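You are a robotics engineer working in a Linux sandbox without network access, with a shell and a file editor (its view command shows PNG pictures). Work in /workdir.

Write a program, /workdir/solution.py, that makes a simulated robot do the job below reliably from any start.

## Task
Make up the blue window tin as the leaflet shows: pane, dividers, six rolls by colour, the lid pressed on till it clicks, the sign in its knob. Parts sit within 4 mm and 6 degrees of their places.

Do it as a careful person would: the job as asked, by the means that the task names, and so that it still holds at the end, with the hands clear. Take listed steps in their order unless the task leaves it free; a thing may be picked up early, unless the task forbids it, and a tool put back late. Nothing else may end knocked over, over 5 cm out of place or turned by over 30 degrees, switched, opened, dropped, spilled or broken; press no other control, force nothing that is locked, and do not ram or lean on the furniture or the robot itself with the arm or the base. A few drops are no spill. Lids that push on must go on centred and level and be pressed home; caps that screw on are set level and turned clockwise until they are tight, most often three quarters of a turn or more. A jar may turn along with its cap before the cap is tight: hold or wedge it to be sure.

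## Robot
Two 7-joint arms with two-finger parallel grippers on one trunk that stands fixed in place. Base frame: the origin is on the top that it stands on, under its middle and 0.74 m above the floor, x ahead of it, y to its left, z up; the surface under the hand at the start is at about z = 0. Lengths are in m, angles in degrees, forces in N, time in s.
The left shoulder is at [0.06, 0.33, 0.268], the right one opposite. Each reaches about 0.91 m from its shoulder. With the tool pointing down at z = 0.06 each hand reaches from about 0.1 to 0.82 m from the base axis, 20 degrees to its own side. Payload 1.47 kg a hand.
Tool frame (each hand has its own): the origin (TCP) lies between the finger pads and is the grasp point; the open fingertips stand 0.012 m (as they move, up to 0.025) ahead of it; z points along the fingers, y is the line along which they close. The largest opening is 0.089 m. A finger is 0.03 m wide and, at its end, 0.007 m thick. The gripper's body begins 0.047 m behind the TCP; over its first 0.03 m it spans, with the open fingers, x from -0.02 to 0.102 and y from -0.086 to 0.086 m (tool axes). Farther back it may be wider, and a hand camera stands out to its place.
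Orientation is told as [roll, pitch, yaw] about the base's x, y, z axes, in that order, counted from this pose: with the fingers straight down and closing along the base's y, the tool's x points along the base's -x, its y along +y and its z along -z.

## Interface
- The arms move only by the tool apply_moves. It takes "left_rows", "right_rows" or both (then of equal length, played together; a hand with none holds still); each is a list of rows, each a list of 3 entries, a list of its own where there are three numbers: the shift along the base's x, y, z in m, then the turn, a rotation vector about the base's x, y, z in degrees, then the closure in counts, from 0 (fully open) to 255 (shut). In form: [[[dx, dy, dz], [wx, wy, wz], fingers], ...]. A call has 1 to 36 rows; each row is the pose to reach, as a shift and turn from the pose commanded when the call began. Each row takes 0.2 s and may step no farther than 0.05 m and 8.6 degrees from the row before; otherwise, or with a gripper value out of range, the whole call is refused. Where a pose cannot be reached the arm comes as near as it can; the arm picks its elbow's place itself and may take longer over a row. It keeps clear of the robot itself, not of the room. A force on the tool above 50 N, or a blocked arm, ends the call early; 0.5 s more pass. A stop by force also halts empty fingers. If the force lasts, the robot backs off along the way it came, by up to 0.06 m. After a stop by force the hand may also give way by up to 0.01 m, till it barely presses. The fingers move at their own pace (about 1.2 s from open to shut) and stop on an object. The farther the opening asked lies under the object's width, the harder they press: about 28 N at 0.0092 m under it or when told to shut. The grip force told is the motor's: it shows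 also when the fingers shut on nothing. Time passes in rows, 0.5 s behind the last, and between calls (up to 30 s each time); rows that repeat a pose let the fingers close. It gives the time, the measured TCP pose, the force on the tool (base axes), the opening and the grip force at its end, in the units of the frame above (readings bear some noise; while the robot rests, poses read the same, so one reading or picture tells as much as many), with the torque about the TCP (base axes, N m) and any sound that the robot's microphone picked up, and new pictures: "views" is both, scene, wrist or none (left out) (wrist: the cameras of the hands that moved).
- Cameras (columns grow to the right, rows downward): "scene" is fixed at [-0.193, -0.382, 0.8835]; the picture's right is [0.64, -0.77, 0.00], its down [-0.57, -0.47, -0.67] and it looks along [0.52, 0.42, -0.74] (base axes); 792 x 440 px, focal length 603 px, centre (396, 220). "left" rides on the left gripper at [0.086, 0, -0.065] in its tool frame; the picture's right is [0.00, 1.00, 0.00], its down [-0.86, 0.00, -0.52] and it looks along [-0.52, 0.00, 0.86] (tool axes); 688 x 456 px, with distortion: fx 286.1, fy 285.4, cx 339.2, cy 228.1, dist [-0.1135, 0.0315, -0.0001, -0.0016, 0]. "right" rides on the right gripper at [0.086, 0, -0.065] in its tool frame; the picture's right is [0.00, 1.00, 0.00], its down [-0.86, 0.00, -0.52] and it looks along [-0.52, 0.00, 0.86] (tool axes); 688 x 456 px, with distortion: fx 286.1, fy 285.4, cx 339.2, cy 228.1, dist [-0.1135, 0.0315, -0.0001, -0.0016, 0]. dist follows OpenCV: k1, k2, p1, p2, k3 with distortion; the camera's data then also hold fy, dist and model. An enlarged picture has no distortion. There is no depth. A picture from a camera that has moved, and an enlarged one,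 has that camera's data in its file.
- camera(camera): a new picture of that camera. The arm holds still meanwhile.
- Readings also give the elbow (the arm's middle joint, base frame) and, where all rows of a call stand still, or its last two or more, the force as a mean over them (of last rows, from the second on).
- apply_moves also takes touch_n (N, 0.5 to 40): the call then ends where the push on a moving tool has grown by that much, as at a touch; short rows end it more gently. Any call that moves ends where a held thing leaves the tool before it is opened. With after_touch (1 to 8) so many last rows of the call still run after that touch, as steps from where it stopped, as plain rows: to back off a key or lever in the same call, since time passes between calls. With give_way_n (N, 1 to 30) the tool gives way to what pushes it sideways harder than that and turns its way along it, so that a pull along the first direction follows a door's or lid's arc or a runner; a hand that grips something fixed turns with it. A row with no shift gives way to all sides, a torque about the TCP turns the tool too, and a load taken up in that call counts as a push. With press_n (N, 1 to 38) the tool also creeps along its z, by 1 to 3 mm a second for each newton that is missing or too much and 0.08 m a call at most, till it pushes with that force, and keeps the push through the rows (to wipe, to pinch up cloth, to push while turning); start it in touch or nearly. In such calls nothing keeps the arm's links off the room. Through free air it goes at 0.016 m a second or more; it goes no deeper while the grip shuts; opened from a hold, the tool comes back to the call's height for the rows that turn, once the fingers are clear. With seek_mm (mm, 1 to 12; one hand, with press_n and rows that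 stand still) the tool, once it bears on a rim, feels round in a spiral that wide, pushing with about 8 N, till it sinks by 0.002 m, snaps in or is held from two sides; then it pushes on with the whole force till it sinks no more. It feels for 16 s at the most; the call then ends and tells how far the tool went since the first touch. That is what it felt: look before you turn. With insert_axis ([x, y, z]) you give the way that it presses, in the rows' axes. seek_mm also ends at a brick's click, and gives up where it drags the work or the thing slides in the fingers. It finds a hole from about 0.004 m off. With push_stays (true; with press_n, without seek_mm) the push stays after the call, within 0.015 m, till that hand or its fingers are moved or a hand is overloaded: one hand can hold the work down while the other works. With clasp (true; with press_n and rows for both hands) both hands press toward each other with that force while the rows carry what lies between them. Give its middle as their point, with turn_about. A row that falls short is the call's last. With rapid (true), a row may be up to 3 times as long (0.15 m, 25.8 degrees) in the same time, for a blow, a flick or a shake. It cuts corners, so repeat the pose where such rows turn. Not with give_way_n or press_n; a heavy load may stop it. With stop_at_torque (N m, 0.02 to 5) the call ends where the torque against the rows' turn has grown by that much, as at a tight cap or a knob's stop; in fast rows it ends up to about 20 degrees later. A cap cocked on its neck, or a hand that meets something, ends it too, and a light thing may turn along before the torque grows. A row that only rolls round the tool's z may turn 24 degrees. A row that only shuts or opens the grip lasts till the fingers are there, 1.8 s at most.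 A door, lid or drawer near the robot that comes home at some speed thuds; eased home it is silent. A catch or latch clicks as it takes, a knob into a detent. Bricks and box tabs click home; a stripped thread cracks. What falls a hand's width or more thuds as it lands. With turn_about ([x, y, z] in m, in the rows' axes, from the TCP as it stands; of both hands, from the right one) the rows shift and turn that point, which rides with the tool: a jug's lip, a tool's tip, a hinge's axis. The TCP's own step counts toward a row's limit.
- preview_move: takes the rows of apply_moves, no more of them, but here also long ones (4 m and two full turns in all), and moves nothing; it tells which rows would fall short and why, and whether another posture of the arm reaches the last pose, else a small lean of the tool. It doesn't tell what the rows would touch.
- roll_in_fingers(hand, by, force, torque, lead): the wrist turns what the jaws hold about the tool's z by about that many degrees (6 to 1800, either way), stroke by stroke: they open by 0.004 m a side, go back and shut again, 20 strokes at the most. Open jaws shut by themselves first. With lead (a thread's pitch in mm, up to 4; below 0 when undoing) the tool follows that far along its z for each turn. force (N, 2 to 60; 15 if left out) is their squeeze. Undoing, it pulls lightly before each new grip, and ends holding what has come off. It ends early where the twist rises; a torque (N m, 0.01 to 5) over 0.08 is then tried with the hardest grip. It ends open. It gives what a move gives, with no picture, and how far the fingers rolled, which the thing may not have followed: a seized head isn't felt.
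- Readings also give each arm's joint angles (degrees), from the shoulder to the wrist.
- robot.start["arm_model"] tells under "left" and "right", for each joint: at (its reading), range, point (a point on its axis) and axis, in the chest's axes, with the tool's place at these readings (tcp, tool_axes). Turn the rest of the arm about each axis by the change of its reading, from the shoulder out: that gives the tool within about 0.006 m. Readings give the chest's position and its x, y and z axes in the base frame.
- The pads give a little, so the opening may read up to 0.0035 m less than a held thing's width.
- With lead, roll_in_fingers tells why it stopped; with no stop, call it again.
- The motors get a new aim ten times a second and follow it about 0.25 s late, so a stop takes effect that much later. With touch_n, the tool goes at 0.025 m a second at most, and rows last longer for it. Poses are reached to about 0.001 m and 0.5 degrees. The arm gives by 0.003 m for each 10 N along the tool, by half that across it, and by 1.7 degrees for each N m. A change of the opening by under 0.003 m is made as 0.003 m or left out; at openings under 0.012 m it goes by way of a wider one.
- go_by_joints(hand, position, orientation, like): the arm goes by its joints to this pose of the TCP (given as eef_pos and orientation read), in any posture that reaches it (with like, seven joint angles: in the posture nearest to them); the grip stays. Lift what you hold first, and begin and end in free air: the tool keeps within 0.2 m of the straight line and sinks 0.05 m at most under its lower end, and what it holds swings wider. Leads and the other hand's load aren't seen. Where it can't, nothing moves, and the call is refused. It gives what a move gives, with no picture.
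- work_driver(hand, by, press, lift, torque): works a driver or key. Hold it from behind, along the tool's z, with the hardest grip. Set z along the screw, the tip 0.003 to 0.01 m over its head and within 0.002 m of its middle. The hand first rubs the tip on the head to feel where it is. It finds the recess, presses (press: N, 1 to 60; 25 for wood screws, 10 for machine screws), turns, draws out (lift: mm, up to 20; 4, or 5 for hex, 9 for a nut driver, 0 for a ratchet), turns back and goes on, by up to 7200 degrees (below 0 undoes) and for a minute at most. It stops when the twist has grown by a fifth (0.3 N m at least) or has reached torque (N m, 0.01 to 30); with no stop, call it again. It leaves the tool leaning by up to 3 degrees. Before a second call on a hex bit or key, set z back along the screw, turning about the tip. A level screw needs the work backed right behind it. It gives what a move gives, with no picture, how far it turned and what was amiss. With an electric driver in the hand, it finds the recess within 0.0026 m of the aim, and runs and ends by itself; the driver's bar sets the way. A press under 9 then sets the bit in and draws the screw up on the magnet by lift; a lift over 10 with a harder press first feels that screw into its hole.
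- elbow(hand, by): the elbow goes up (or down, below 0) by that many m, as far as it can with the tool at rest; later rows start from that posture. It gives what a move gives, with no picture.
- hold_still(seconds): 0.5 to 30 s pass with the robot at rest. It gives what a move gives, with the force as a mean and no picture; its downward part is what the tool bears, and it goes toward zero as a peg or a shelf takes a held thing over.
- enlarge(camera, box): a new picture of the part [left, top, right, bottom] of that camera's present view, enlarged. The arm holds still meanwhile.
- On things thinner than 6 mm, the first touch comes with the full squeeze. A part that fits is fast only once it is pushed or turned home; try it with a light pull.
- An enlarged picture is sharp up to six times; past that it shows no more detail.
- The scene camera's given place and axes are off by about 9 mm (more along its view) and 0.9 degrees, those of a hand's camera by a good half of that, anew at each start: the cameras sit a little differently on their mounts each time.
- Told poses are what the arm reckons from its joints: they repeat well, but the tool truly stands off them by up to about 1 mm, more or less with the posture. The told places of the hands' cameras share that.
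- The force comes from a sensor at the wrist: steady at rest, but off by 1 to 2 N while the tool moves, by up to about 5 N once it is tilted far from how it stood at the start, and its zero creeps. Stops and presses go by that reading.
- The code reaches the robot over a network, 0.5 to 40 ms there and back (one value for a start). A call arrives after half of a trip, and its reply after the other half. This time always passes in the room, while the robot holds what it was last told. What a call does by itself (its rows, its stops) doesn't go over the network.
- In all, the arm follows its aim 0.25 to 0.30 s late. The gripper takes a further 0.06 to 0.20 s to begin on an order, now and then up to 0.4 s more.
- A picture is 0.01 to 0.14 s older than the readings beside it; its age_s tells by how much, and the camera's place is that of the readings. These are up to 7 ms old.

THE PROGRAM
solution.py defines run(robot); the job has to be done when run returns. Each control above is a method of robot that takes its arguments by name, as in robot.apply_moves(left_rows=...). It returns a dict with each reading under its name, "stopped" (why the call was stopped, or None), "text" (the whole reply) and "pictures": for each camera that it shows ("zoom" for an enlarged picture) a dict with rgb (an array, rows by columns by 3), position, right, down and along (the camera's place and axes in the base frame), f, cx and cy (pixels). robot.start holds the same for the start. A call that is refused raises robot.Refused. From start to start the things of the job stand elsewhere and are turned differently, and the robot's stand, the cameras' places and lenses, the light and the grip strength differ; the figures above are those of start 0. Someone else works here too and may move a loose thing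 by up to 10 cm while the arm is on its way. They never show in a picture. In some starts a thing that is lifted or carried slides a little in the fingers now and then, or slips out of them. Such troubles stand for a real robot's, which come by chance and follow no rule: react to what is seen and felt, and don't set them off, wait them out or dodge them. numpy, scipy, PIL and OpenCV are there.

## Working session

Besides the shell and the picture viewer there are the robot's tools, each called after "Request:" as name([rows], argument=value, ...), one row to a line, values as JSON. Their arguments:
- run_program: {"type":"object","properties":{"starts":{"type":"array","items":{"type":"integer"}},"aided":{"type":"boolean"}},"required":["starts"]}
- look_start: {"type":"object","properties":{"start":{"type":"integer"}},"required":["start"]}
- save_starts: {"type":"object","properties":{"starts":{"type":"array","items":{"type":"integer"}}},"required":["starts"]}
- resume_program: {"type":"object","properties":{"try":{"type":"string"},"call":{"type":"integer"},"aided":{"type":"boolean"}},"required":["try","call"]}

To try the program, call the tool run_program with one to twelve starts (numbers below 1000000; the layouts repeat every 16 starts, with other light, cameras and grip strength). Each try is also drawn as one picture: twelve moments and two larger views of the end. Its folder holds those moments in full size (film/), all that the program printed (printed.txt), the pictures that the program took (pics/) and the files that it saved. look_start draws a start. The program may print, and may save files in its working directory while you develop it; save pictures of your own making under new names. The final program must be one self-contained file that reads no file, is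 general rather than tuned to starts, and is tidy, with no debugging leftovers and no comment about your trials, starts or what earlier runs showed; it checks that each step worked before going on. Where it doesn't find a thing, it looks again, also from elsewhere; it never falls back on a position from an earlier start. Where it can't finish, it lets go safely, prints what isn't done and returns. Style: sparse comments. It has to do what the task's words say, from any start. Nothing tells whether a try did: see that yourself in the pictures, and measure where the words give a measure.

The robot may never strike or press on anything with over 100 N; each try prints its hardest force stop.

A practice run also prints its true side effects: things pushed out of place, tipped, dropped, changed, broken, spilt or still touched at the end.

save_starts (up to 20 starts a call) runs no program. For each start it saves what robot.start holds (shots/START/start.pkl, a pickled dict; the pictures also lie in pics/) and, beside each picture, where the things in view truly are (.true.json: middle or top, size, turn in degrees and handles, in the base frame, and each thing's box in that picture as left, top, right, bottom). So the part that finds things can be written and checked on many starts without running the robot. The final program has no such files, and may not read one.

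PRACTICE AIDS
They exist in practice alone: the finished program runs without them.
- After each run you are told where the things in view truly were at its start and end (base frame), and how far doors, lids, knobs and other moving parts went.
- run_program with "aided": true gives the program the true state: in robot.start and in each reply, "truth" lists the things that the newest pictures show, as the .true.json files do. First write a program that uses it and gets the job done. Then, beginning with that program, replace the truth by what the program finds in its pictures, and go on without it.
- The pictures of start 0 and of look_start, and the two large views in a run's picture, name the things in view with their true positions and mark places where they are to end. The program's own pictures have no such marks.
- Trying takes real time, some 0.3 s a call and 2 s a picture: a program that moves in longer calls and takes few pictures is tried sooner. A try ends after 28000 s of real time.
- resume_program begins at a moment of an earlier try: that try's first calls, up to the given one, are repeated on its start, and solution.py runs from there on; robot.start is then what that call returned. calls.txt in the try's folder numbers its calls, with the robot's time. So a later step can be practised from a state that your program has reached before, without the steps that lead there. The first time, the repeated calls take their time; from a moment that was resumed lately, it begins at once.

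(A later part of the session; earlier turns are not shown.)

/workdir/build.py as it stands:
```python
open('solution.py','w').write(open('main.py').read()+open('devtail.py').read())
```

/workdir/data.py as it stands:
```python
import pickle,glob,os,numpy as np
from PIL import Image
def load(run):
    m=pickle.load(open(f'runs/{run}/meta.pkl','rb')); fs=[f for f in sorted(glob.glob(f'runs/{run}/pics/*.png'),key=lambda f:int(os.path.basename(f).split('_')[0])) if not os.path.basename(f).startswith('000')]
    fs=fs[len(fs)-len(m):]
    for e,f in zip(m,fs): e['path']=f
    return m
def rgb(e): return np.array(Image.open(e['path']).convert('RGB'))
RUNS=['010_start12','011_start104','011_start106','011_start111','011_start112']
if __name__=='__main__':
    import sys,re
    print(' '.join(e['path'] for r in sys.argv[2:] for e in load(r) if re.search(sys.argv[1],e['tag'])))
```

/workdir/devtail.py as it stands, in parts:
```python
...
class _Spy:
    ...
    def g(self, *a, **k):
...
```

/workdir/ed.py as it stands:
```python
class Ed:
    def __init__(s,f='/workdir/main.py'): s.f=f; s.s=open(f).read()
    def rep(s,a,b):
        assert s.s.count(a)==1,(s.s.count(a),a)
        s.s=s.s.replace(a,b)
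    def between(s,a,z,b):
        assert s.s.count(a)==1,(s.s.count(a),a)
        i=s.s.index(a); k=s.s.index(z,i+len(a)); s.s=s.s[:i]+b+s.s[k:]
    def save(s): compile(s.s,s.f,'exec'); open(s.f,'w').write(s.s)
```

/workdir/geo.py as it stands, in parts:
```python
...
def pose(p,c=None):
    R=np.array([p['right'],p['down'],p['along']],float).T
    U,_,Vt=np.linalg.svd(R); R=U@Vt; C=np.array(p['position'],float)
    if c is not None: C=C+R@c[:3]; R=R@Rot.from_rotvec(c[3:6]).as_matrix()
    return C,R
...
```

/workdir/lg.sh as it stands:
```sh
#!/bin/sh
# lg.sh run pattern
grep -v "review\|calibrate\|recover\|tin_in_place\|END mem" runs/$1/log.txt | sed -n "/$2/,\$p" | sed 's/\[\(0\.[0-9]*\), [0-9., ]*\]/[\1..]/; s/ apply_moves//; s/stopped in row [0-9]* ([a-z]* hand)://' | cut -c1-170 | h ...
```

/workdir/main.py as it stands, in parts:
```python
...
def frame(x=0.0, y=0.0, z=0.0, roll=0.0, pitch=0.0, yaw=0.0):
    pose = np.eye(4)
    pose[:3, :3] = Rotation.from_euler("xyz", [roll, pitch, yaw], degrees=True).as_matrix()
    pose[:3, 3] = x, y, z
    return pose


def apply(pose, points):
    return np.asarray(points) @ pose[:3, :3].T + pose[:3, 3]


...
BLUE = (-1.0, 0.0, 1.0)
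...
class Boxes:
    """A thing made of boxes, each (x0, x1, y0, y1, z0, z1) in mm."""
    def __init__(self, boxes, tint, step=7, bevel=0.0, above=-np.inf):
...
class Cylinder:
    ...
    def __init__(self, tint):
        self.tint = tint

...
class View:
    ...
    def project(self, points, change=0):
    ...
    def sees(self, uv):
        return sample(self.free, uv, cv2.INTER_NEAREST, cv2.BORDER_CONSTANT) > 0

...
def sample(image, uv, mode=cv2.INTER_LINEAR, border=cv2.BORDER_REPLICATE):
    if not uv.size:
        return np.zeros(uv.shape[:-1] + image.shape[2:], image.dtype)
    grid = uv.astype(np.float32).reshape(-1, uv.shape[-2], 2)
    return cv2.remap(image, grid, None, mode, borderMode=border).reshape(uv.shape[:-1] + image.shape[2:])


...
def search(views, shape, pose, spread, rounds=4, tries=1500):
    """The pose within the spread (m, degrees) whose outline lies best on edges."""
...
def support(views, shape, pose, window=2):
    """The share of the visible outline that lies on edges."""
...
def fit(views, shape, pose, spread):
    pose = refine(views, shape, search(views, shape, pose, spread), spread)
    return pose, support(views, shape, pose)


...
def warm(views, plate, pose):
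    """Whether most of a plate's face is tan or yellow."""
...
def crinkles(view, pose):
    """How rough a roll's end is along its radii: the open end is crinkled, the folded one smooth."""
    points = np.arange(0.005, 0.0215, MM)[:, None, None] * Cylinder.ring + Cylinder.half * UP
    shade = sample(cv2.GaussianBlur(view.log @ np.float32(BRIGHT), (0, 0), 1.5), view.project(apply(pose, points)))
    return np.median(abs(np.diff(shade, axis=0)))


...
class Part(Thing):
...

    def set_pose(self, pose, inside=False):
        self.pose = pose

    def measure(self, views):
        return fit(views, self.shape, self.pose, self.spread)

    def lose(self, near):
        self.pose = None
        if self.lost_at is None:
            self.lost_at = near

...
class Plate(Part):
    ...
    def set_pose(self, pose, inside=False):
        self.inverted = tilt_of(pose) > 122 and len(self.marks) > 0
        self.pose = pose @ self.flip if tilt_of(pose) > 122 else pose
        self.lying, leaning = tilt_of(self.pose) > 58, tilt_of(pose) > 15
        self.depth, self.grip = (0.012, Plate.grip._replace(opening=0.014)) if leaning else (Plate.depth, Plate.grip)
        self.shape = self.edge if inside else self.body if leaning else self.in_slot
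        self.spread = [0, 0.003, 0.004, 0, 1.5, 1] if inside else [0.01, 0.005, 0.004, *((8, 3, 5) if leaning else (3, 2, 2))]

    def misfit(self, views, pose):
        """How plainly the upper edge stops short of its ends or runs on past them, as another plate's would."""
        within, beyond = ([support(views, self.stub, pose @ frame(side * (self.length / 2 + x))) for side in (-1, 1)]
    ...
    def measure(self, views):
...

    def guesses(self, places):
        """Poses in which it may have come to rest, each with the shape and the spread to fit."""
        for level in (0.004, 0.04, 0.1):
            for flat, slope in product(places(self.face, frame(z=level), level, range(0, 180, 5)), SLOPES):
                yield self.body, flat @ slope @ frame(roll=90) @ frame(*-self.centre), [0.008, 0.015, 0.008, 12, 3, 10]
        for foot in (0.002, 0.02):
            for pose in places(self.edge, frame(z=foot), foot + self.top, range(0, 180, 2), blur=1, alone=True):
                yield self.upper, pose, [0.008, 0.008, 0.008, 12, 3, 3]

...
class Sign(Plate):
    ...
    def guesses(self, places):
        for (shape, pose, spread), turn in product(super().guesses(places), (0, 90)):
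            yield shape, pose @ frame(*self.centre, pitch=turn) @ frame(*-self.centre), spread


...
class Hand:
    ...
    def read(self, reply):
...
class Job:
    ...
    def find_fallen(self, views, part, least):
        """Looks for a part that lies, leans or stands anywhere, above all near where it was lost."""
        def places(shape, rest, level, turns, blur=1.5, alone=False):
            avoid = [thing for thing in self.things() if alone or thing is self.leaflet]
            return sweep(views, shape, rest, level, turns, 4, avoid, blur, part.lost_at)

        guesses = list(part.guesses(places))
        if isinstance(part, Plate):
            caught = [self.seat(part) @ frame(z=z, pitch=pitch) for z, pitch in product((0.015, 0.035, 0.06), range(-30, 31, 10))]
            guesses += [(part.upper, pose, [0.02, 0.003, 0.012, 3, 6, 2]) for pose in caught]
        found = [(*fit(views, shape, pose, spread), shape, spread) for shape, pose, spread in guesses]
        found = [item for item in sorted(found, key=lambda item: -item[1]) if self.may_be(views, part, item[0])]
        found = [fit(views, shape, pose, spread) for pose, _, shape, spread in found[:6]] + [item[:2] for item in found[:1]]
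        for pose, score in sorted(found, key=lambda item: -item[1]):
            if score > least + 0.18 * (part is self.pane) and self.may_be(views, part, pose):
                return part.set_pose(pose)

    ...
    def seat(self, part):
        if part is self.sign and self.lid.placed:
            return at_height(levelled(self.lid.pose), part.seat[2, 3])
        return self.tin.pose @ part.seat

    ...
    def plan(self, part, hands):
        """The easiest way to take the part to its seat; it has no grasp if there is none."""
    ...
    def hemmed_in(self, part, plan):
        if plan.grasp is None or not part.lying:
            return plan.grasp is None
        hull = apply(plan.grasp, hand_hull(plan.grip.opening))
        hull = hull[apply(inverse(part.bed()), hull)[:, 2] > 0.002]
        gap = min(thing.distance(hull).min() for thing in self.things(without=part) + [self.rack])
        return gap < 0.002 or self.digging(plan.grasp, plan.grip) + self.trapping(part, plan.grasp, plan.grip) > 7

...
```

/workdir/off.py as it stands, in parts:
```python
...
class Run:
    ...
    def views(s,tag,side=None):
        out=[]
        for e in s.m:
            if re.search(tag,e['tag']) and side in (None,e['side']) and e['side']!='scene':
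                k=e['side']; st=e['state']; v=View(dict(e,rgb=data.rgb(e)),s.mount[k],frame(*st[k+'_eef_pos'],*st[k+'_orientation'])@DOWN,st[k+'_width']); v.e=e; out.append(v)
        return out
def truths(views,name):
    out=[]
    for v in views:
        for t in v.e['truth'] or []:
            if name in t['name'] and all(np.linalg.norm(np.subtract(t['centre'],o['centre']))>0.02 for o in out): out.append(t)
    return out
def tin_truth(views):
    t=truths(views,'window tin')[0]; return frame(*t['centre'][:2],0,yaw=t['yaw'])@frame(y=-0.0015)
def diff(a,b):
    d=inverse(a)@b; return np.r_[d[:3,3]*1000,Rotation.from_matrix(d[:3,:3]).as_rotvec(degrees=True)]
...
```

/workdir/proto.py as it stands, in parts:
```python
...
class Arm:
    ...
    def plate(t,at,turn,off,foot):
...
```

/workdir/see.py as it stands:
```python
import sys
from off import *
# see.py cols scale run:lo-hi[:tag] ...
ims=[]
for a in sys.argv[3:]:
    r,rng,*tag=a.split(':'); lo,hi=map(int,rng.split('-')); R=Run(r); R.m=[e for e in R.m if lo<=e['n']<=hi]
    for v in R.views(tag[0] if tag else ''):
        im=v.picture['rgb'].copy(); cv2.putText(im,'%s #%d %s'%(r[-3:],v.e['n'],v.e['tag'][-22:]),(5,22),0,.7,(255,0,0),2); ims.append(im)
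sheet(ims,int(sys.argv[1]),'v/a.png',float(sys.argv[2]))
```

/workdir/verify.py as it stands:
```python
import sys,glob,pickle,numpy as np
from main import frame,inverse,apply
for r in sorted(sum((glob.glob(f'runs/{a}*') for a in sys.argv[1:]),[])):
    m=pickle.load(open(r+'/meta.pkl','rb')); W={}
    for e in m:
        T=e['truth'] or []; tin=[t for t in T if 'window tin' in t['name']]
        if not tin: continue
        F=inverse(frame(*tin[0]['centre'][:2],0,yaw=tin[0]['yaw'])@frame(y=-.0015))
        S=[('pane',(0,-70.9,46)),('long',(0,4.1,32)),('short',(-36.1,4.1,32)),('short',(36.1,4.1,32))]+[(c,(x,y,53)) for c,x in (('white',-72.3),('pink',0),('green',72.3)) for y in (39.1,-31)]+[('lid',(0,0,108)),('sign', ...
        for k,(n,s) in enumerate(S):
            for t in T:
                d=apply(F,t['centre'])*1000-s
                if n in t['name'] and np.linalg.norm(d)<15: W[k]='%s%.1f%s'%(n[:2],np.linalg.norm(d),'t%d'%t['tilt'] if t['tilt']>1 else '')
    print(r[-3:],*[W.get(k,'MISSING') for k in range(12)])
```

View /workdir/v/a.png

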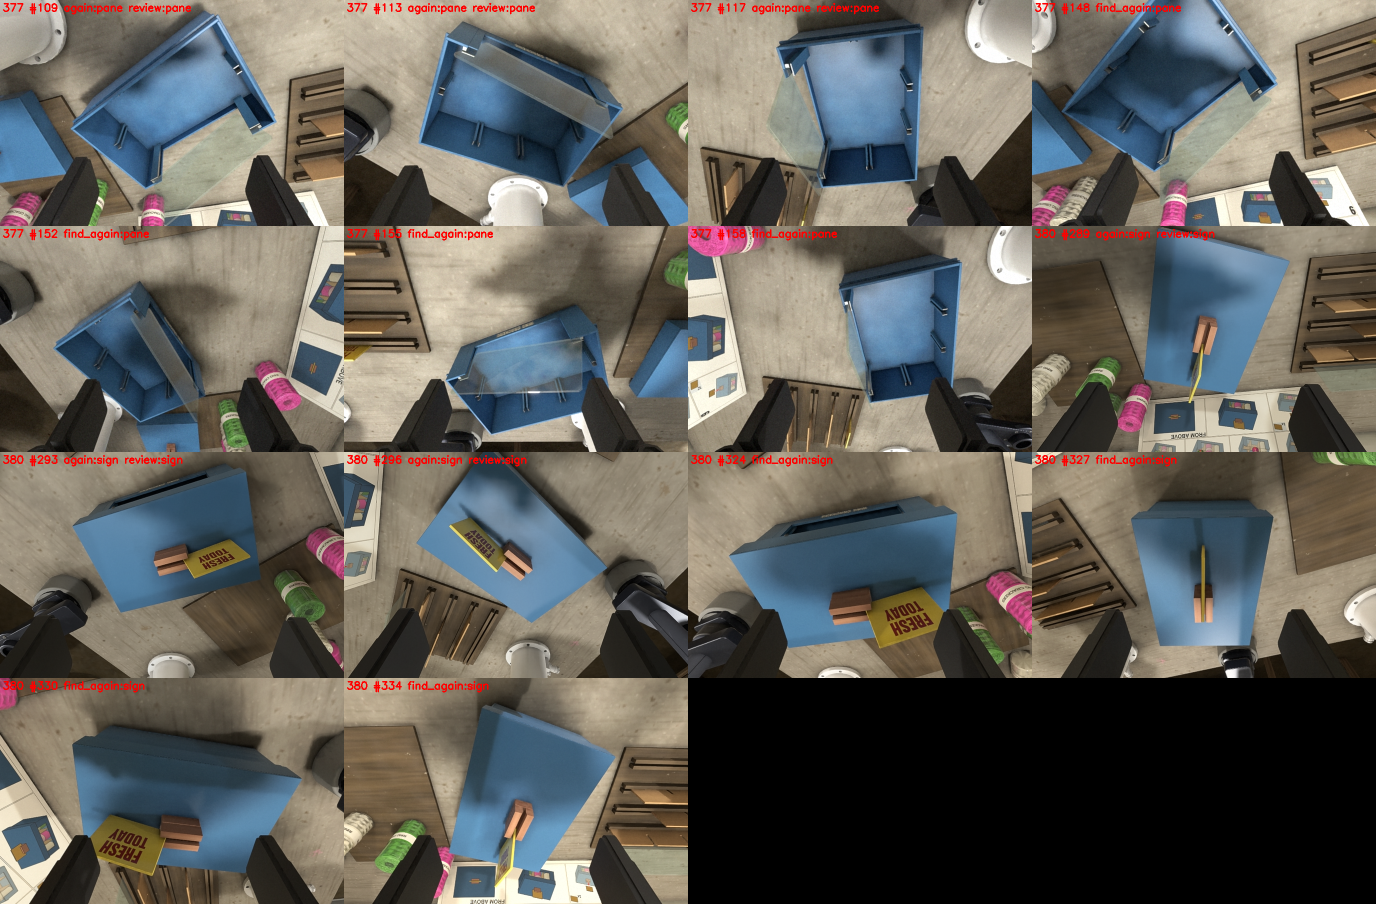

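```bash
cd /workdir && cat > e2.py <<'E'
from ed import Ed
e=Ed()
e.between('''def warm(views''','''def crinkles(''','''def warmth(views, plate, pose):
    """How much redder than blue most of a plate's face is."""
    points = list(product(np.linspace(-0.4, 0.4, 8) * plate.length, [0], np.linspace(0.15, 0.85, 4) * plate.top))
    values = []
    for view in views:
        uv = view.project(apply(pose, points))
        values += list(sample(view.log, uv)[view.sees(uv)] @ BLUE)
    return -np.percentile(values or [0], 55)


''')
e.rep('''        if part not in (self.pane, self.lid) and not warm(views, part, pose):''','''        if isinstance(part, Plate) and warmth(views, part, pose) < (-0.35 if part is self.pane else 0.38):''')
e.between('''            caught = [self.seat(part)''','''        found = [(*fit''','''            steps = product((0, -0.04, 0.04), (0, 0.02, 0.04, 0.06), range(-24, 25, 12))
            guesses += [(part.caught, self.seat(part) @ frame(x, 0, z, pitch=pitch), [0.02, 0.003, 0.012, 3, 7, 2]) for x, z, pitch in steps]
''')
e.rep('''        self.in_slot = Boxes(box, slotted, step=4, above=16)
''','''        self.in_slot, self.caught = (Boxes(box, tint, step=4, above=16) for tint in (slotted, seated))
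''')
e.save()
E
python3 e2.py && cat > t53.py <<'E'
from off import *
import pickle
class Rb:
    start=pickle.load(open(sorted(__import__('glob').glob('shots/*/start.pkl'))[0],'rb'))
for r,n,k,m in (('038_start377',158,0,117),('038_start377',214,0,171),('038_start380',334,11,296),('038_start380',385,11,345),('037_start374',267,2,297),('038_start374',160,0,160)):
    R=Run(r); T=tin_truth(R.views('review')[-1:]); M=R.m; R.m=[e for e in M if e['n']<=n][-4:]; V=R.views(''); R.m=[e for e in M if e['n']<=m][-3:]; W=R.views('')
    j=Job(Rb); j.tin.pose=T; p=j.parts[k]
    if k==2: j.long.set_pose(j.seat(j.long),True); j.long.placed=True
    if k==11: j.lid.set_pose(j.seat(j.lid),True); j.lid.placed=True
    p.lose(j.seat(p)); t=time.time(); j.find_fallen(V,p,0.56)
    print(r,p.name,None if p.pose is None else (diff(j.seat(p),p.pose),apply(p.pose,p.centre)*1000,np.array([support(V,s,p.pose) for s in (p.caught,p.upper,p.body)]),[round(float(warmth([v],p,p.pose)),2) for v in V]),time.time()-t)
    if p.pose is not None:
        q,s=p.measure(W); print('  measure',s,diff(j.seat(p),q),p.inverted, fit(W,p.caught,p.pose,p.spread)[1])
E
python3 t53.py
```

```text
038_start377 pane None 13.872678995132446
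038_start377 pane (array([-9.47, -0.29, 58.16, -0.16, 17.65,  0.42]), array([ 281.35, -116.4 ,  102.18]), array([0.75, 0.43, 0.35], dtype=float32), [0.06, 0.01, -0.41, -0.25]) 12.761654138565063
  measure 0.42840967 [-12.81  -4.77  49.99   2.97  19.23   1.79] False 0.8253198
038_start380 sign (array([-50.58,   1.41,   8.73,   0.18, -13.76,  -0.62]), array([328.46,   1.32, 158.94]), array([0.57, 0.57, 0.51], dtype=float32), [1.01, 0.99, 0.82, 0.18]) 16.024808406829834
  measure -0.16796806 [-51.42   0.61   8.47  -4.04 -14.22  -3.53] False 0.98680604
038_start380 sign (array([-49.03,   1.42,   1.12,   0.27, -13.29,  -0.94]), array([326.74,   1.76, 151.39]), array([0.64, 0.64, 0.55], dtype=float32), [1.02, 1.01, 0.89, 0.27]) 16.16991400718689
  measure 0.58901244 [-47.5    1.4   -6.25  -0.65 -13.36  -1.42] False 0.96783155
037_start374 short divider (array([ -5.53,   1.4 ,  26.09,   2.03, -23.08,   0.66]), array([197.04,  41.81,  55.83]), array([0.87, 0.91, 0.74], dtype=float32), [0.44, 0.44, 0.51, 0.47]) 13.226892471313477
  measure 0.82513446 [ -4.99  -0.42  26.26   0.09 -23.2    0.14] False 0.8463347
038_start374 pane None 9.997022151947021
```

```bash
cd /workdir && cat > e2.py <<'E'
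from ed import Ed
e=Ed()
e.rep('''        self.spread = [0, 0.003, 0.004, 0, 1.5, 1] if inside else [0.01, 0.005, 0.004, *((8, 3, 5) if leaning else (3, 2, 2))]
''','''        self.spread = [0, 0.003, 0.004, 0, 1.5, 1] if inside else [0.01, 0.005, 0.004, *((8, 3, 5) if leaning else (3, 2, 2))]
        if self.pose[2, 3] > 0.03 and abs(self.pose[2, 1]) < 0.2:
            self.shape = self.caught
''')
e.between('''    def set_pose(self, pose, inside=False):
        super().set_pose(pose)
''','''    def guesses(''','''    def set_pose(self, pose, inside=False):
        super().set_pose(pose)

''')
e.rep("(0, 0.02, 0.04, 0.06), range(-24","(-0.01, 0.01, 0.03, 0.05, 0.07), range(-24")
e.rep("least + 0.18 * (part","least + 0.1 * (part")
e.save()
E
python3 e2.py && python3 t53.py
```

```text
038_start377 pane (array([-10.88,  -1.44,  54.33,  -2.09,  18.04,   0.97]), array([ 281.57, -117.56,   98.23]), array([0.71, 0.38, 0.34], dtype=float32), [0.06, 0.01, -0.39, -0.24]) 13.905241012573242
  measure 0.71827054 [-7.94 -1.46 58.31 -0.7  17.4   0.42] False 0.71827054
038_start377 pane (array([-10.96,  -1.09,  54.52,  -1.82,  18.07,   0.98]), array([ 281.45, -117.68,   98.42]), array([0.69, 0.37, 0.32], dtype=float32), [0.06, -0.0, -0.39, -0.25]) 14.077163696289062
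  measure 0.79859453 [-9.7  -0.73 57.74 -0.15 18.15  0.24] False 0.79859453
038_start380 sign (array([-61.1 ,   0.82,  -1.07,  -0.15,   5.1 ,  -1.47]), array([330.07,   1.43, 149.82]), array([0.59, 0.59, 0.43], dtype=float32), [0.98, 1.01, 0.86, 0.23]) 15.947758436203003
  measure 0.40254983 [-58.67   0.69  -4.69  -0.77  -0.54  -3.5 ] False 0.40254983
038_start380 sign (array([-49.04,   1.41,   1.21,   0.26, -13.31,  -0.94]), array([326.77,   1.76, 151.47]), array([0.64, 0.64, 0.55], dtype=float32), [1.02, 1.01, 0.89, 0.27]) 15.733885288238525
  measure 0.96783465 [-47.32   1.27  -6.97   0.15 -13.18  -1.2 ] False 0.96783465
037_start374 short divider (array([ -5.34,   1.71,  25.97,   2.37, -23.14,   0.84]), array([197.17,  41.98,  55.7 ]), array([0.86, 0.9 , 0.67], dtype=float32), [0.43, 0.44, 0.51, 0.46]) 13.584498643875122
  measure 0.8251739 [ -4.98  -0.42  26.26   0.09 -23.21   0.14] False 0.8484297
038_start374 pane None 9.674792528152466
```

```bash
cd /workdir && cat > e2.py <<'E'
from ed import Ed
e=Ed()
e.rep('''        lid = (-115, 115, -80, 80, 0, 31.5)
        super().__init__("lid", Boxes([lid], BLUE, bevel=0.9), Boxes([lid, (-23, 23, -12, 12, 0, 59)], BLUE))
''','''        lid, knob = (-115, 115, -80, 80, 0, 31.5), [(-23, 23, 2 * side, 12 * side, 0, 59) for side in (-1, 1)]
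        super().__init__("lid", Boxes([lid], BLUE, bevel=0.9), Boxes([lid, *knob], BLUE))
''')
e.save()
E
python3 e2.py && python3 t53.py | grep -A1 sign; cp main.py main_v13.py; python3 build.py
```

```text
038_start380 sign (array([-47.24,   1.21,  -6.33,   0.17, -13.48,  -0.48]), array([325.14,   2.35, 143.91]), array([0.89, 0.89, 0.86], dtype=float32), [0.98, 1.01, 0.85, 0.23]) 15.808964729309082
  measure 0.9867707 [-47.13   0.36  -6.79  -0.14 -13.24  -1.2 ] False 0.9867707
038_start380 sign (array([-47.29,   1.25,  -6.3 ,   0.03, -13.31,  -1.03]), array([325.08,   2.24, 143.97]), array([0.96, 0.96, 0.89], dtype=float32), [0.99, 1.02, 0.85, 0.26]) 16.00917959213257
  measure 0.96783316 [-47.32   1.27  -6.97   0.16 -13.18  -1.2 ] False 0.96783316
```

Request:
run_program(starts=[382,383,384,385,386,387,388,389], aided=true)

```text
start 382: the program ran to its end; ended at 1348 s after 694 calls; force stops 0; side effects: none; picture: runs/039_start382/film.png
truly, at the start (base frame, m): blue window tin middle [0.25, 0.144, 0.045], turned -175.0 degrees; window pane middle [0.452, 0.444, 0.05], turned -94.0 degrees; long divider middle [0.402, 0.447, 0.036], turned -94.0 degrees; short divider middle [0.3, 0.424, 0.036], turned -94.0 degrees; short divider middle [0.354, 0.48, 0.036], turned -94.0 degrees; yellow sign middle [0.252, 0.457, 0.036], turned -94.0 degrees; white cracker roll middle [0.394, -0.136, 0.057], turned -79.0 degrees; white cracker roll middle [0.477, -0.22, 0.057], turned -39.0 degrees; pink cracker roll middle [0.395, -0.221, 0.057], turned -39.0 degrees; pink cracker roll middle [0.475, -0.05, 0.057], turned -119.0 degrees; green cracker roll middle [0.393, -0.051, 0.057], turned -119.0 degrees; green cracker roll middle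 [0.476, -0.135, 0.057], turned -79.0 degrees; blue tin lid middle [0.216, -0.148, 0.038], turned 173.0 degrees; cracker tin leaflet middle [0.612, 0.185, 0.133], turned -90.0 degrees; slotted board middle [0.352, 0.451, 0.011], turned -94.0 degrees; roll board middle [0.342, -0.137, 0.004], turned -89.0 degrees
truly, at the end (base frame, m): blue window tin middle [0.252, 0.145, 0.045], turned -174.0 degrees; window pane middle [0.244, 0.217, 0.046], turned -174.0 degrees; long divider middle [0.252, 0.143, 0.032], turned -174.0 degrees; short divider middle [0.288, 0.147, 0.032], turned 96.0 degrees; short divider middle [0.216, 0.14, 0.032], turned 96.0 degrees; yellow sign middle [0.252, 0.147, 0.151], turned -173.0 degrees; pink cracker roll middle [0.249, 0.178, 0.053], turned -64.0 degrees; green cracker roll middle [0.177, 0.171, 0.053], turned 175.0 degrees; blue tin lid middle [0.252, 0.147, 0.108], turned -174.0 degrees; slotted board middle [0.352, 0.45, 0.011], turned -93.0 degrees; roll board middle [0.342, -0.137, 0.004], turned -89.0 degrees
Trying again: the white roll seems to have been moved.
Trying again: the white roll is not where it was.
The tin is made up.

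start 383: the program ran to its end; ended at 1340 s after 629 calls; force stops 0; side effects: none; picture: runs/039_start383/film.png
truly, at the start (base frame, m): blue window tin middle [0.269, 0.061, 0.045], turned -170.0 degrees; window pane middle [0.494, 0.342, 0.05], turned -82.0 degrees; long divider middle [0.445, 0.334, 0.036], turned -82.0 degrees; short divider middle [0.35, 0.29, 0.036], turned -82.0 degrees; short divider middle [0.391, 0.357, 0.036], turned -82.0 degrees; yellow sign middle [0.296, 0.312, 0.036], turned -82.0 degrees; white cracker roll middle [0.433, -0.271, 0.057], turned -80.0 degrees; white cracker roll middle [0.544, -0.379, 0.057], turned -52.0 degrees; pink cracker roll middle [0.433, -0.356, 0.057], turned -40.0 degrees; pink cracker roll middle [0.509, -0.07, 0.025], turned 1.0 degrees; green cracker roll middle [0.438, -0.199, 0.057], turned -175.0 degrees; green cracker roll middle [0.515, -0.27, 0.057], turned -80.0 degrees; blue tin lid middle [0.301, -0.271, 0.038], turned -90.0 degrees; roll board middle [0.381, -0.271, 0.004], turned -90.0 degrees; slotted board middle [0.395, 0.327, 0.011], turned -82.0 degrees; cracker tin leaflet middle [0.65, 0.04, 0.133], turned -90.0 degrees
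truly, at the end (base frame, m): blue window tin middle [0.269, 0.061, 0.045], turned -169.0 degrees; window pane middle [0.229, 0.05, 0.051], turned -75.0 degrees; long divider middle [0.445, 0.334, 0.036], turned -82.0 degrees; short divider middle [0.35, 0.29, 0.036], turned -82.0 degrees; short divider middle [0.391, 0.357, 0.036], turned -82.0 degrees; yellow sign middle [0.296, 0.312, 0.036], turned -82.0 degrees; white cracker roll middle [0.433, -0.271, 0.057], turned -80.0 degrees; white cracker roll middle [0.544, -0.379, 0.057], turned -52.0 degrees; pink cracker roll middle [0.433, -0.356, 0.057], turned -40.0 degrees; pink cracker roll middle [0.509, -0.07, 0.025], turned 1.0 degrees; green cracker roll middle [0.438, -0.199, 0.057], turned -175.0 degrees; green cracker roll middle [0.515, -0.27, 0.057], turned -80.0 degrees; blue tin lid middle [0.301, -0.271, 0.038], turned -90.0 degrees; roll board middle [0.381, -0.271, 0.004], turned -90.0 degrees; slotted board middle [0.395, 0.327, 0.011], turned -82.0 degrees
Trying again: the pane is not in the fingers.
Trying again: the pane is not where it was.
Not done: pane, long divider, short divider, short divider, white roll, white roll, pink roll, pink roll, green roll, green roll, lid, sign

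start 384: the program ran to its end; ended at 1232 s after 642 calls; force stops 0; side effects: none; picture: runs/039_start384/film.png
truly, at the start (base frame, m): blue window tin middle [0.314, 0.148, 0.045], turned 152.0 degrees; window pane middle [0.493, 0.438, 0.05], turned -92.0 degrees; long divider middle [0.443, 0.44, 0.036], turned -92.0 degrees; short divider middle [0.342, 0.415, 0.036], turned -92.0 degrees; short divider middle [0.394, 0.473, 0.036], turned -92.0 degrees; yellow sign middle [0.293, 0.447, 0.036], turned -92.0 degrees; white cracker roll middle [0.386, -0.199, 0.057], turned 97.0 degrees; white cracker roll middle [0.458, -0.265, 0.057], turned 120.0 degrees; pink cracker roll middle [0.356, -0.355, 0.025], turned 174.0 degrees; pink cracker roll middle [0.471, -0.074, 0.057], turned -126.0 degrees; green cracker roll middle [0.379, -0.058, 0.057], turned 79.0 degrees; green cracker roll middle [0.462, -0.158, 0.057], turned -86.0 degrees; blue tin lid middle [0.209, -0.136, 0.038], turned 88.0 degrees; cracker tin leaflet middle [0.628, 0.136, 0.133], turned -96.0 degrees; roll board middle [0.329, -0.145, 0.004], turned -96.0 degrees; slotted board middle [0.393, 0.443, 0.011], turned -92.0 degrees
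truly, at the end (base frame, m): blue window tin middle [0.314, 0.149, 0.045], turned 152.0 degrees; window pane middle [0.348, 0.213, 0.046], turned 152.0 degrees; short divider middle [0.281, 0.165, 0.032], turned 62.0 degrees; yellow sign middle [0.315, 0.15, 0.151], turned 152.0 degrees; pink cracker roll middle [0.329, 0.177, 0.053], turned -152.0 degrees; green cracker roll middle [0.265, 0.212, 0.053], turned -43.0 degrees; blue tin lid middle [0.315, 0.151, 0.108], turned 152.0 degrees; roll board middle [0.329, -0.145, 0.004], turned -96.0 degrees; slotted board middle [0.39, 0.442, 0.011], turned -92.0 degrees
The tin is made up.

start 385: the program ran to its end; ended at 1149 s after 599 calls; force stops 0; side effects: none; picture: runs/039_start385/film.png
truly, at the start (base frame, m): blue window tin middle [0.264, 0.015, 0.045], turned 14.0 degrees; window pane middle [0.479, 0.307, 0.05], turned -84.0 degrees; long divider middle [0.429, 0.302, 0.036], turned -84.0 degrees; short divider middle [0.333, 0.261, 0.036], turned -84.0 degrees; short divider middle [0.376, 0.326, 0.036], turned -84.0 degrees; yellow sign middle [0.28, 0.286, 0.036], turned -84.0 degrees; white cracker roll middle [0.422, -0.288, 0.057], turned -80.0 degrees; white cracker roll middle [0.528, -0.405, 0.057], turned -15.0 degrees; pink cracker roll middle [0.441, -0.407, 0.057], turned 144.0 degrees; pink cracker roll middle [0.504, -0.203, 0.057], turned -120.0 degrees; green cracker roll middle [0.422, -0.203, 0.057], turned -120.0 degrees; green cracker roll middle [0.504, -0.288, 0.057], turned -80.0 degrees; blue tin lid middle [0.29, -0.288, 0.038], turned -90.0 degrees; roll board middle [0.37, -0.288, 0.004], turned -90.0 degrees; cracker tin leaflet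 middle [0.637, 0.026, 0.133], turned -89.0 degrees; slotted board middle [0.38, 0.296, 0.011], turned -84.0 degrees
truly, at the end (base frame, m): blue window tin middle [0.265, 0.017, 0.045], turned 14.0 degrees; window pane middle [0.282, -0.053, 0.046], turned 14.0 degrees; short divider middle [0.23, 0.011, 0.032], turned -76.0 degrees; short divider middle [0.3, 0.027, 0.032], turned -76.0 degrees; yellow sign middle [0.265, 0.015, 0.151], turned 14.0 degrees; white cracker roll middle [0.203, -0.033, 0.053], turned 90.0 degrees; pink cracker roll middle [0.273, -0.015, 0.053], turned -92.0 degrees; green cracker roll middle [0.344, 0.003, 0.053], turned 25.0 degrees; blue tin lid middle [0.265, 0.015, 0.108], turned -166.0 degrees; roll board middle [0.37, -0.288, 0.004], turned -90.0 degrees; slotted board middle [0.379, 0.296, 0.011], turned -84.0 degrees
The tin is made up.

start 386: the program ran to its end; ended at 1587 s after 870 calls; force stops 0; side effects: none; picture: runs/039_start386/film.png
truly, at the start (base frame, m): blue window tin middle [0.214, 0.095, 0.045], turned 8.0 degrees; window pane middle [0.422, 0.351, 0.05], turned -93.0 degrees; long divider middle [0.372, 0.353, 0.036], turned -93.0 degrees; short divider middle [0.271, 0.328, 0.036], turned -93.0 degrees; short divider middle [0.323, 0.386, 0.036], turned -93.0 degrees; yellow sign middle [0.222, 0.36, 0.036], turned -93.0 degrees; white cracker roll middle [0.398, -0.251, 0.057], turned -78.0 degrees; white cracker roll middle [0.484, -0.333, 0.057], turned -38.0 degrees; pink cracker roll middle [0.402, -0.336, 0.057], turned -38.0 degrees; pink cracker roll middle [0.477, -0.163, 0.057], turned -118.0 degrees; green cracker roll middle [0.395, -0.166, 0.057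], turned -118.0 degrees; green cracker roll middle [0.48, -0.248, 0.057], turned -78.0 degrees; blue tin lid middle [0.238, -0.22, 0.037], turned 90.0 degrees; cracker tin leaflet middle [0.61, 0.082, 0.133], turned -86.0 degrees; roll board middle [0.346, -0.253, 0.004], turned -88.0 degrees; slotted board middle [0.322, 0.356, 0.011], turned -93.0 degrees
truly, at the end (base frame, m): blue window tin middle [0.214, 0.096, 0.045], turned 8.0 degrees; window pane middle [0.225, 0.024, 0.046], turned -172.0 degrees; short divider middle [0.249, 0.103, 0.032], turned 98.0 degrees; short divider middle [0.178, 0.092, 0.032], turned 99.0 degrees; yellow sign middle [0.214, 0.095, 0.151], turned -172.0 degrees; white cracker roll middle [0.147, 0.053, 0.053], turned 63.0 degrees; pink cracker roll middle [0.219, 0.063, 0.053], turned 41.0 degrees; green cracker roll middle [0.291, 0.073, 0.053], turned 0.0 degrees; blue tin lid middle [0.214, 0.094, 0.108], turned 8.0 degrees; roll board middle [0.346, -0.253, 0.004], turned -88.0 degrees; slotted board middle [0.321, 0.356, 0.011], turned -92.0 degrees
Trying again: the pink roll is not in the fingers.
Trying again: the sign is not in the fingers.
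The tin is made up.

start 387: the program ran to its end; ended at 1214 s after 673 calls; force stops 0; side effects: none; picture: runs/039_start387/film.png
truly, at the start (base frame, m): blue window tin middle [0.225, 0.0, 0.045], turned -155.0 degrees; window pane middle [0.433, 0.293, 0.05], turned -85.0 degrees; long divider middle [0.384, 0.288, 0.036], turned -85.0 degrees; short divider middle [0.287, 0.249, 0.036], turned -85.0 degrees; short divider middle [0.331, 0.313, 0.036], turned -85.0 degrees; yellow sign middle [0.234, 0.274, 0.036], turned -85.0 degrees; white cracker roll middle [0.41, -0.309, 0.057], turned -65.0 degrees; white cracker roll middle [0.512, -0.37, 0.057], turned -25.0 degrees; pink cracker roll middle [0.432, -0.391, 0.057], turned -25.0 degrees; pink cracker roll middle [0.496, -0.099, 0.049], turned 6.0 degrees; green cracker roll middle [0.388, -0.227, 0.057], turned -105.0 degrees; green cracker roll middle [0.489, -0.287, 0.057], turned -65.0 degrees; blue tin lid middle [0.283, -0.343, 0.038], turned -75.0 degrees; cracker tin leaflet middle [0.612, 0.076, 0.133], turned -83.0 degrees; roll board middle [0.36, -0.322, 0.004], turned -75.0 degrees; slotted board middle [0.334, 0.283, 0.011], turned -85.0 degrees
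truly, at the end (base frame, m): blue window tin middle [0.223, -0.001, 0.045], turned -155.0 degrees; yellow sign middle [0.222, 0.0, 0.151], turned 25.0 degrees; blue tin lid middle [0.223, 0.001, 0.108], turned 25.0 degrees; roll board middle [0.36, -0.322, 0.004], turned -75.0 degrees; slotted board middle [0.333, 0.283, 0.011], turned -85.0 degrees
The tin is made up.

start 388: the program ran to its end; ended at 1574 s after 864 calls; force stops 0; side effects: none; picture: runs/039_start388/film.png
truly, at the start (base frame, m): blue window tin middle [0.212, -0.036, 0.045], turned -12.0 degrees; window pane middle [0.399, 0.305, 0.05], turned -88.0 degrees; long divider middle [0.349, 0.303, 0.036], turned -88.0 degrees; short divider middle [0.251, 0.268, 0.036], turned -88.0 degrees; short divider middle [0.298, 0.331, 0.036], turned -88.0 degrees; yellow sign middle [0.2, 0.296, 0.036], turned -88.0 degrees; white cracker roll middle [0.401, -0.305, 0.057], turned -71.0 degrees; white cracker roll middle [0.53, -0.477, 0.025], turned 10.0 degrees; pink cracker roll middle [0.414, -0.389, 0.057], turned -31.0 degrees; pink cracker roll middle [0.47, -0.209, 0.057], turned -111.0 degrees; green cracker roll middle [0.389, -0.221, 0.057], turned -111.0 degrees; green cracker roll middle [0.495, -0.293, 0.057], turned -44.0 degrees; blue tin lid middle [0.271, -0.325, 0.038], turned -81.0 degrees; cracker tin leaflet middle [0.585, 0.019, 0.133], turned -84.0 degrees; roll board middle [0.35, -0.313, 0.004], turned -81.0 degrees
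truly, at the end (base frame, m): blue window tin middle [0.212, -0.034, 0.045], turned -12.0 degrees; window pane middle [0.198, -0.105, 0.046], turned -12.0 degrees; short divider middle [0.247, -0.039, 0.032], turned -102.0 degrees; short divider middle [0.177, -0.025, 0.032], turned -102.0 degrees; yellow sign middle [0.212, -0.035, 0.151], turned -12.0 degrees; white cracker roll middle [0.135, -0.05, 0.053], turned -90.0 degrees; pink cracker roll middle [0.206, -0.067, 0.053], turned 45.0 degrees; green cracker roll middle [0.277, -0.081, 0.053], turned 34.0 degrees; blue tin lid middle [0.212, -0.036, 0.108], turned -12.0 degrees; slotted board middle [0.3, 0.301, 0.011], turned -87.0 degrees; roll board middle [0.35, -0.313, 0.004], turned -81.0 degrees
Trying again: the pink roll is not in the fingers.
Trying again: the pink roll is not in the fingers.
The tin is made up.

start 389: the program ran to its end; ended at 1260 s after 678 calls; force stops 0; side effects: none; picture: runs/039_start389/film.png
truly, at the start (base frame, m): blue window tin middle [0.234, 0.071, 0.045], turned 102.0 degrees; window pane middle [0.451, 0.394, 0.05], turned -86.0 degrees; long divider middle [0.401, 0.391, 0.036], turned -86.0 degrees; short divider middle [0.303, 0.354, 0.036], turned -86.0 degrees; short divider middle [0.349, 0.417, 0.036], turned -86.0 degrees; yellow sign middle [0.251, 0.381, 0.036], turned -86.0 degrees; white cracker roll middle [0.45, -0.246, 0.057], turned -79.0 degrees; white cracker roll middle [0.554, -0.322, 0.057], turned 81.0 degrees; pink cracker roll middle [0.452, -0.331, 0.057], turned -39.0 degrees; pink cracker roll middle [0.498, -0.03, 0.049], turned -10.0 degrees; green cracker roll middle [0.448, -0.161, 0.057],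 turned -119.0 degrees; green cracker roll middle [0.532, -0.244, 0.057], turned -79.0 degrees; blue tin lid middle [0.318, -0.249, 0.038], turned -89.0 degrees; roll board middle [0.398, -0.247, 0.004], turned -89.0 degrees; cracker tin leaflet middle [0.633, 0.119, 0.133], turned -87.0 degrees; slotted board middle [0.351, 0.388, 0.011], turned -86.0 degrees
truly, at the end (base frame, m): blue window tin middle [0.233, 0.071, 0.045], turned 102.0 degrees; yellow sign middle [0.235, 0.073, 0.151], turned 102.0 degrees; blue tin lid middle [0.235, 0.071, 0.108], turned -78.0 degrees; slotted board middle [0.349, 0.387, 0.011], turned -86.0 degrees; roll board middle [0.398, -0.247, 0.004], turned -89.0 degrees
The tin is made up.
```

```bash
cd /workdir; python3 verify.py 039; ./lg.sh 039_start383 "pick" 30; python3 - <<'E'
from off import *
R=Run('039_start383')
print([e['n'] for e in R.m if 'find_again' in e['tag'] and 'overview' not in e['tag']][:16])
E
```

```text
382 pa0.4 lo0.6 sh0.8 sh1.4 wh1.4 wh1.0 pi0.4 pi0.8 gr1.0 gr1.3 li0.5 si0.5
383 MISSING MISSING MISSING MISSING MISSING MISSING MISSING MISSING MISSING MISSING MISSING MISSING
384 pa0.1 lo0.4 sh0.7 sh1.4 wh1.2 wh0.3 pi0.4 pi0.7 gr1.3 gr0.6 li0.7 si0.4
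385 pa0.6 lo0.6 sh0.7 sh1.4 wh1.0 wh1.0 pi1.5 pi0.5 gr1.4 gr1.0 li0.7 si0.7
386 pa1.0 lo1.6 sh1.6 sh0.7 wh0.2 wh0.8 pi0.3 pi0.9 gr1.5 gr1.2 li0.6 si0.5
387 pa0.6 lo1.0 sh0.2 sh0.9 wh0.7 wh0.8 pi1.4 pi1.4 gr0.7 gr0.7 li0.9 si0.5
388 pa1.1 lo0.8 sh1.1 sh0.9 wh0.2 wh0.9 pi0.8 pi1.4 gr1.4 gr1.1 li0.6 si0.6
389 pa1.0 lo0.8 sh0.9 sh0.2 wh0.9 wh1.0 pi1.1 pi1.2 gr0.8 gr0.6 li0.6 si1.8
   159 pick:pane #89 left [0.93] cost 1 tilt 0 0.0028 
   163   #90 go_by_joints left [299.7 130.9 239.8] F [0.3, -0.1, 0.0] w 0.0 stopped (left hand): the held thing left the tool
   163 TROUBLE #90 set_in:pane the pane is not in the fingers []
   184 check:pane #103 False [0.09..] False 
   217 find_parts #128 pane None  missing: pane
   245 find_fallen:pane #141 [0.45..] None 
   245 find_fallen:pane #141 [0.48..] None 
   292 check:pane #152 False [0.15..] False 
   329 find_parts #180 pane None  missing: pane
   357 find_fallen:pane #193 [0.42..] None 
   357 find_fallen:pane #193 [0.55..] None 
   410 check:pane #206 False [0.12..] False 
   444 find_parts #231 pane None  missing: pane
   473 find_fallen:pane #244 [0.4..] None 
   473 find_fallen:pane #244 [0.29..] None 
   520 check:pane #255 False [0.16..] False 
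   560 find_parts #283 pane None  missing: pane
   586 find_fallen:pane #296 [0.44..] None 
   586 find_fallen:pane #296 [0.37..] None 
   638 check:pane #309 False [0.1..] False 
   674 find_parts #334 pane None  missing: pane
   701 find_fallen:pane #347 [0.45..] None 
   701 find_fallen:pane #347 [0.53..] None 
   748 check:pane #358 False [0.14..] False 
   788 find_parts #386 pane None  missing: pane
   815 find_fallen:pane #399 [0.44..] None 
   815 find_fallen:pane #399 [0.33..] None 
   868 check:pane #412 False [0.1..] False 
   903 find_parts #437 pane None  missing: pane
   931 find_fallen:pane #450 [0.38..] None 
[96, 100, 103, 131, 134, 137, 141, 145, 148, 152, 183, 186, 189, 193, 199, 203]
```

```bash
cd /workdir && python3 see.py 3 0.66 039_start383:96-103 039_start383:131-148; python3 - <<'E'
from off import *
R=Run('039_start383')
print([t for t in [e for e in R.m if e['n']==103][0]['truth'] if 'pane' in t['name']])
E
```

```text
[{'name': 'window pane', 'centre': [0.229, 0.05, 0.051], 'size': [0.17, 0.003, 0.084], 'yaw': -75.0, 'tilt': 90, 'foot_top_z': [0.004, 0.097]}]
```

View /workdir/v/a.png

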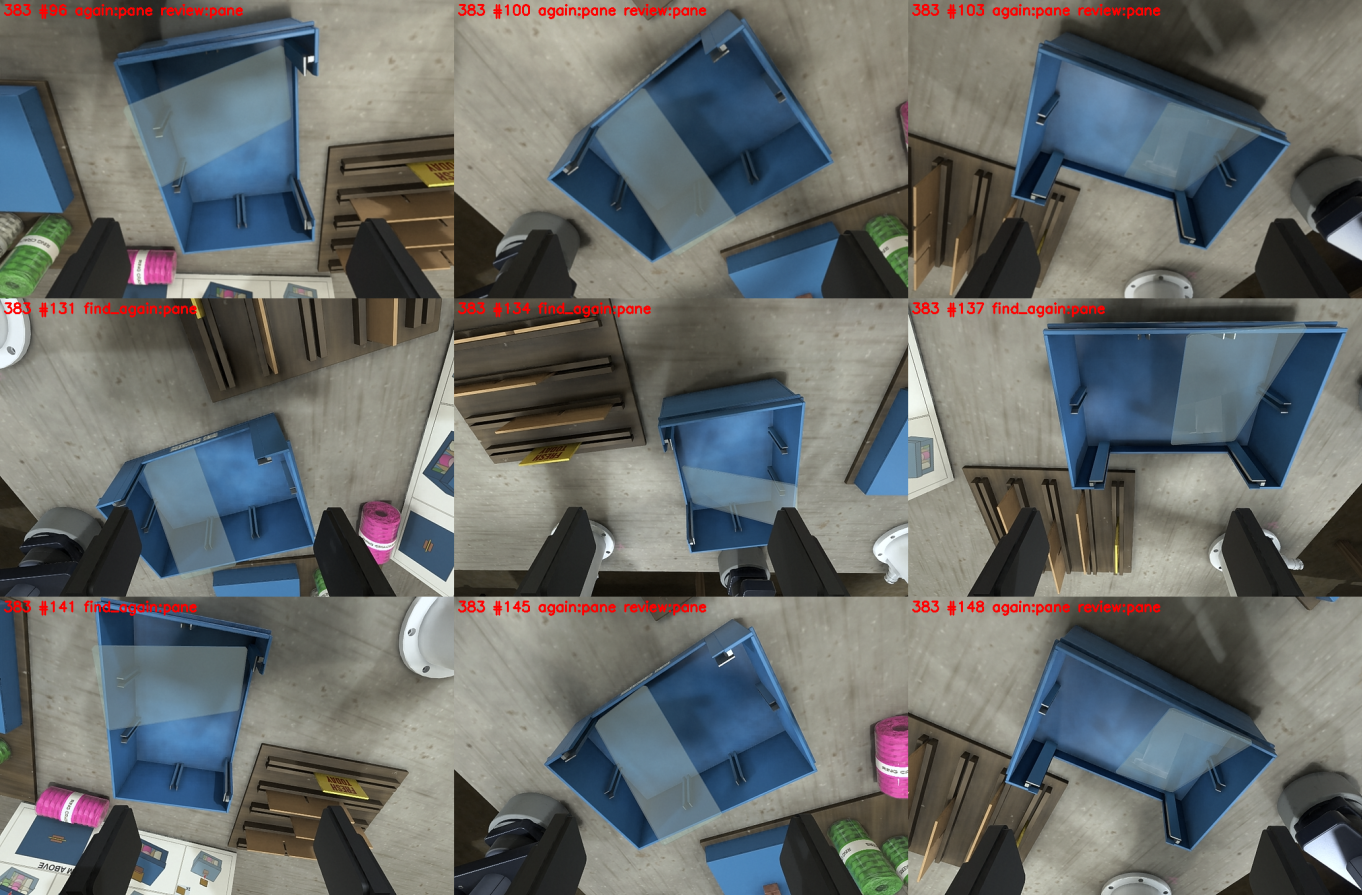

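```bash
cd /workdir && cat > t54.py <<'E'
from off import *
import pickle
class Rb:
    start=pickle.load(open(sorted(__import__('glob').glob('shots/*/start.pkl'))[0],'rb'))
import re
cases=[('039_start383',141,103),('039_start383',193,152)]
for r in ('021_start321','021_start325'):
    n=int(re.search(r'find_fallen:pane #(\d+)',open(f'runs/{r}/log.txt').read())[1]); cases.append((r,n,n))
for r,n,m in cases:
  for tint in ((1.5,0,-1.5),(2.0,0,-1.5),(1,1,-1.8)):
    R=Run(r); T=tin_truth(R.views('review')[-1:]); M=R.m; R.m=[e for e in M if e['n']<=n][-4:]; V=R.views(''); R.m=[e for e in M if e['n']<=m][-3:]; W=R.views('')
    j=Job(Rb); j.tin.pose=T; p=j.pane
    for s in (p.body,p.face,p.upper): s.tint=tint
    p.lose(j.seat(p)); t=time.time(); j.find_fallen(V,p,0.5); tr=truths(V,'pane')[0]
    print(r,tint,tr['centre'],None if p.pose is None else (diff(T,p.pose),apply(p.pose,p.centre)*1000,np.array([support(V,s,p.pose) for s in (p.caught,p.upper,p.body)]),round(float(warmth(V,p,p.pose)),2)))
    if p.pose is not None:
        q,s=p.measure(W); j.walls.pose=frame(0.62,yaw=-90); g=j.plan(p,j.hands); print('  measure',s,apply(q,p.centre)*1000,p.lying,g.cost,g.hand and g.hand.side,j.hemmed_in(p,g))
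E
python3 t54.py
```

```text
039_start383 (1.5, 0, -1.5) [0.229, 0.05, 0.051] (array([ 83.03,   8.75,  50.69,  92.93, -47.43, -89.25]), array([229.45,  48.9 ,  50.62]), array([0.92, 0.77, 0.82], dtype=float32), -0.28)Traceback (most recent call last):
    m, n = a.shape[-2:]
    ^^^^
ValueError: not enough values to unpack (expected 2, got 0)

During handling of the above exception, another exception occurred:

Traceback (most recent call last):
  File "/workdir/t54.py", line 17, in <module>
    q,s=p.measure(W); j.walls.pose=frame(0.62,yaw=-90); g=j.plan(p,j.hands); print('  measure',s,apply(q,p.centre)*1000,p.lying,g.cost,g.hand and g.hand.side,j.hemmed_in(p,g))
                                                          ~~~~~~^^^^^^^^^^^
  File "/workdir/main.py", line 1135, in plan
    options = [(across + penalty + self.digging(tool, grip), grip, tool, part.pose) for penalty, grip, tool in part.side_grasps()]
                                   ~~~~~~~~~~~~^^^^^^^^^^^^
  File "/workdir/main.py", line 1160, in digging
    return 5 * (min(hull[:, 2].min(initial=0), self.rack.distance(hull).min(initial=0)) / MM) ** 2
                                               ~~~~~~~~~~~~~~~~~~^^^^^^
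  File "/workdir/main.py", line 433, in distance
    return self.body.distance(apply(inverse(self.pose), points))
                                    ~~~~~~~^^^^^^^^^^^
numpy.linalg.LinAlgError: 0-dimensional array given. Array must be at least two-dimensional
```

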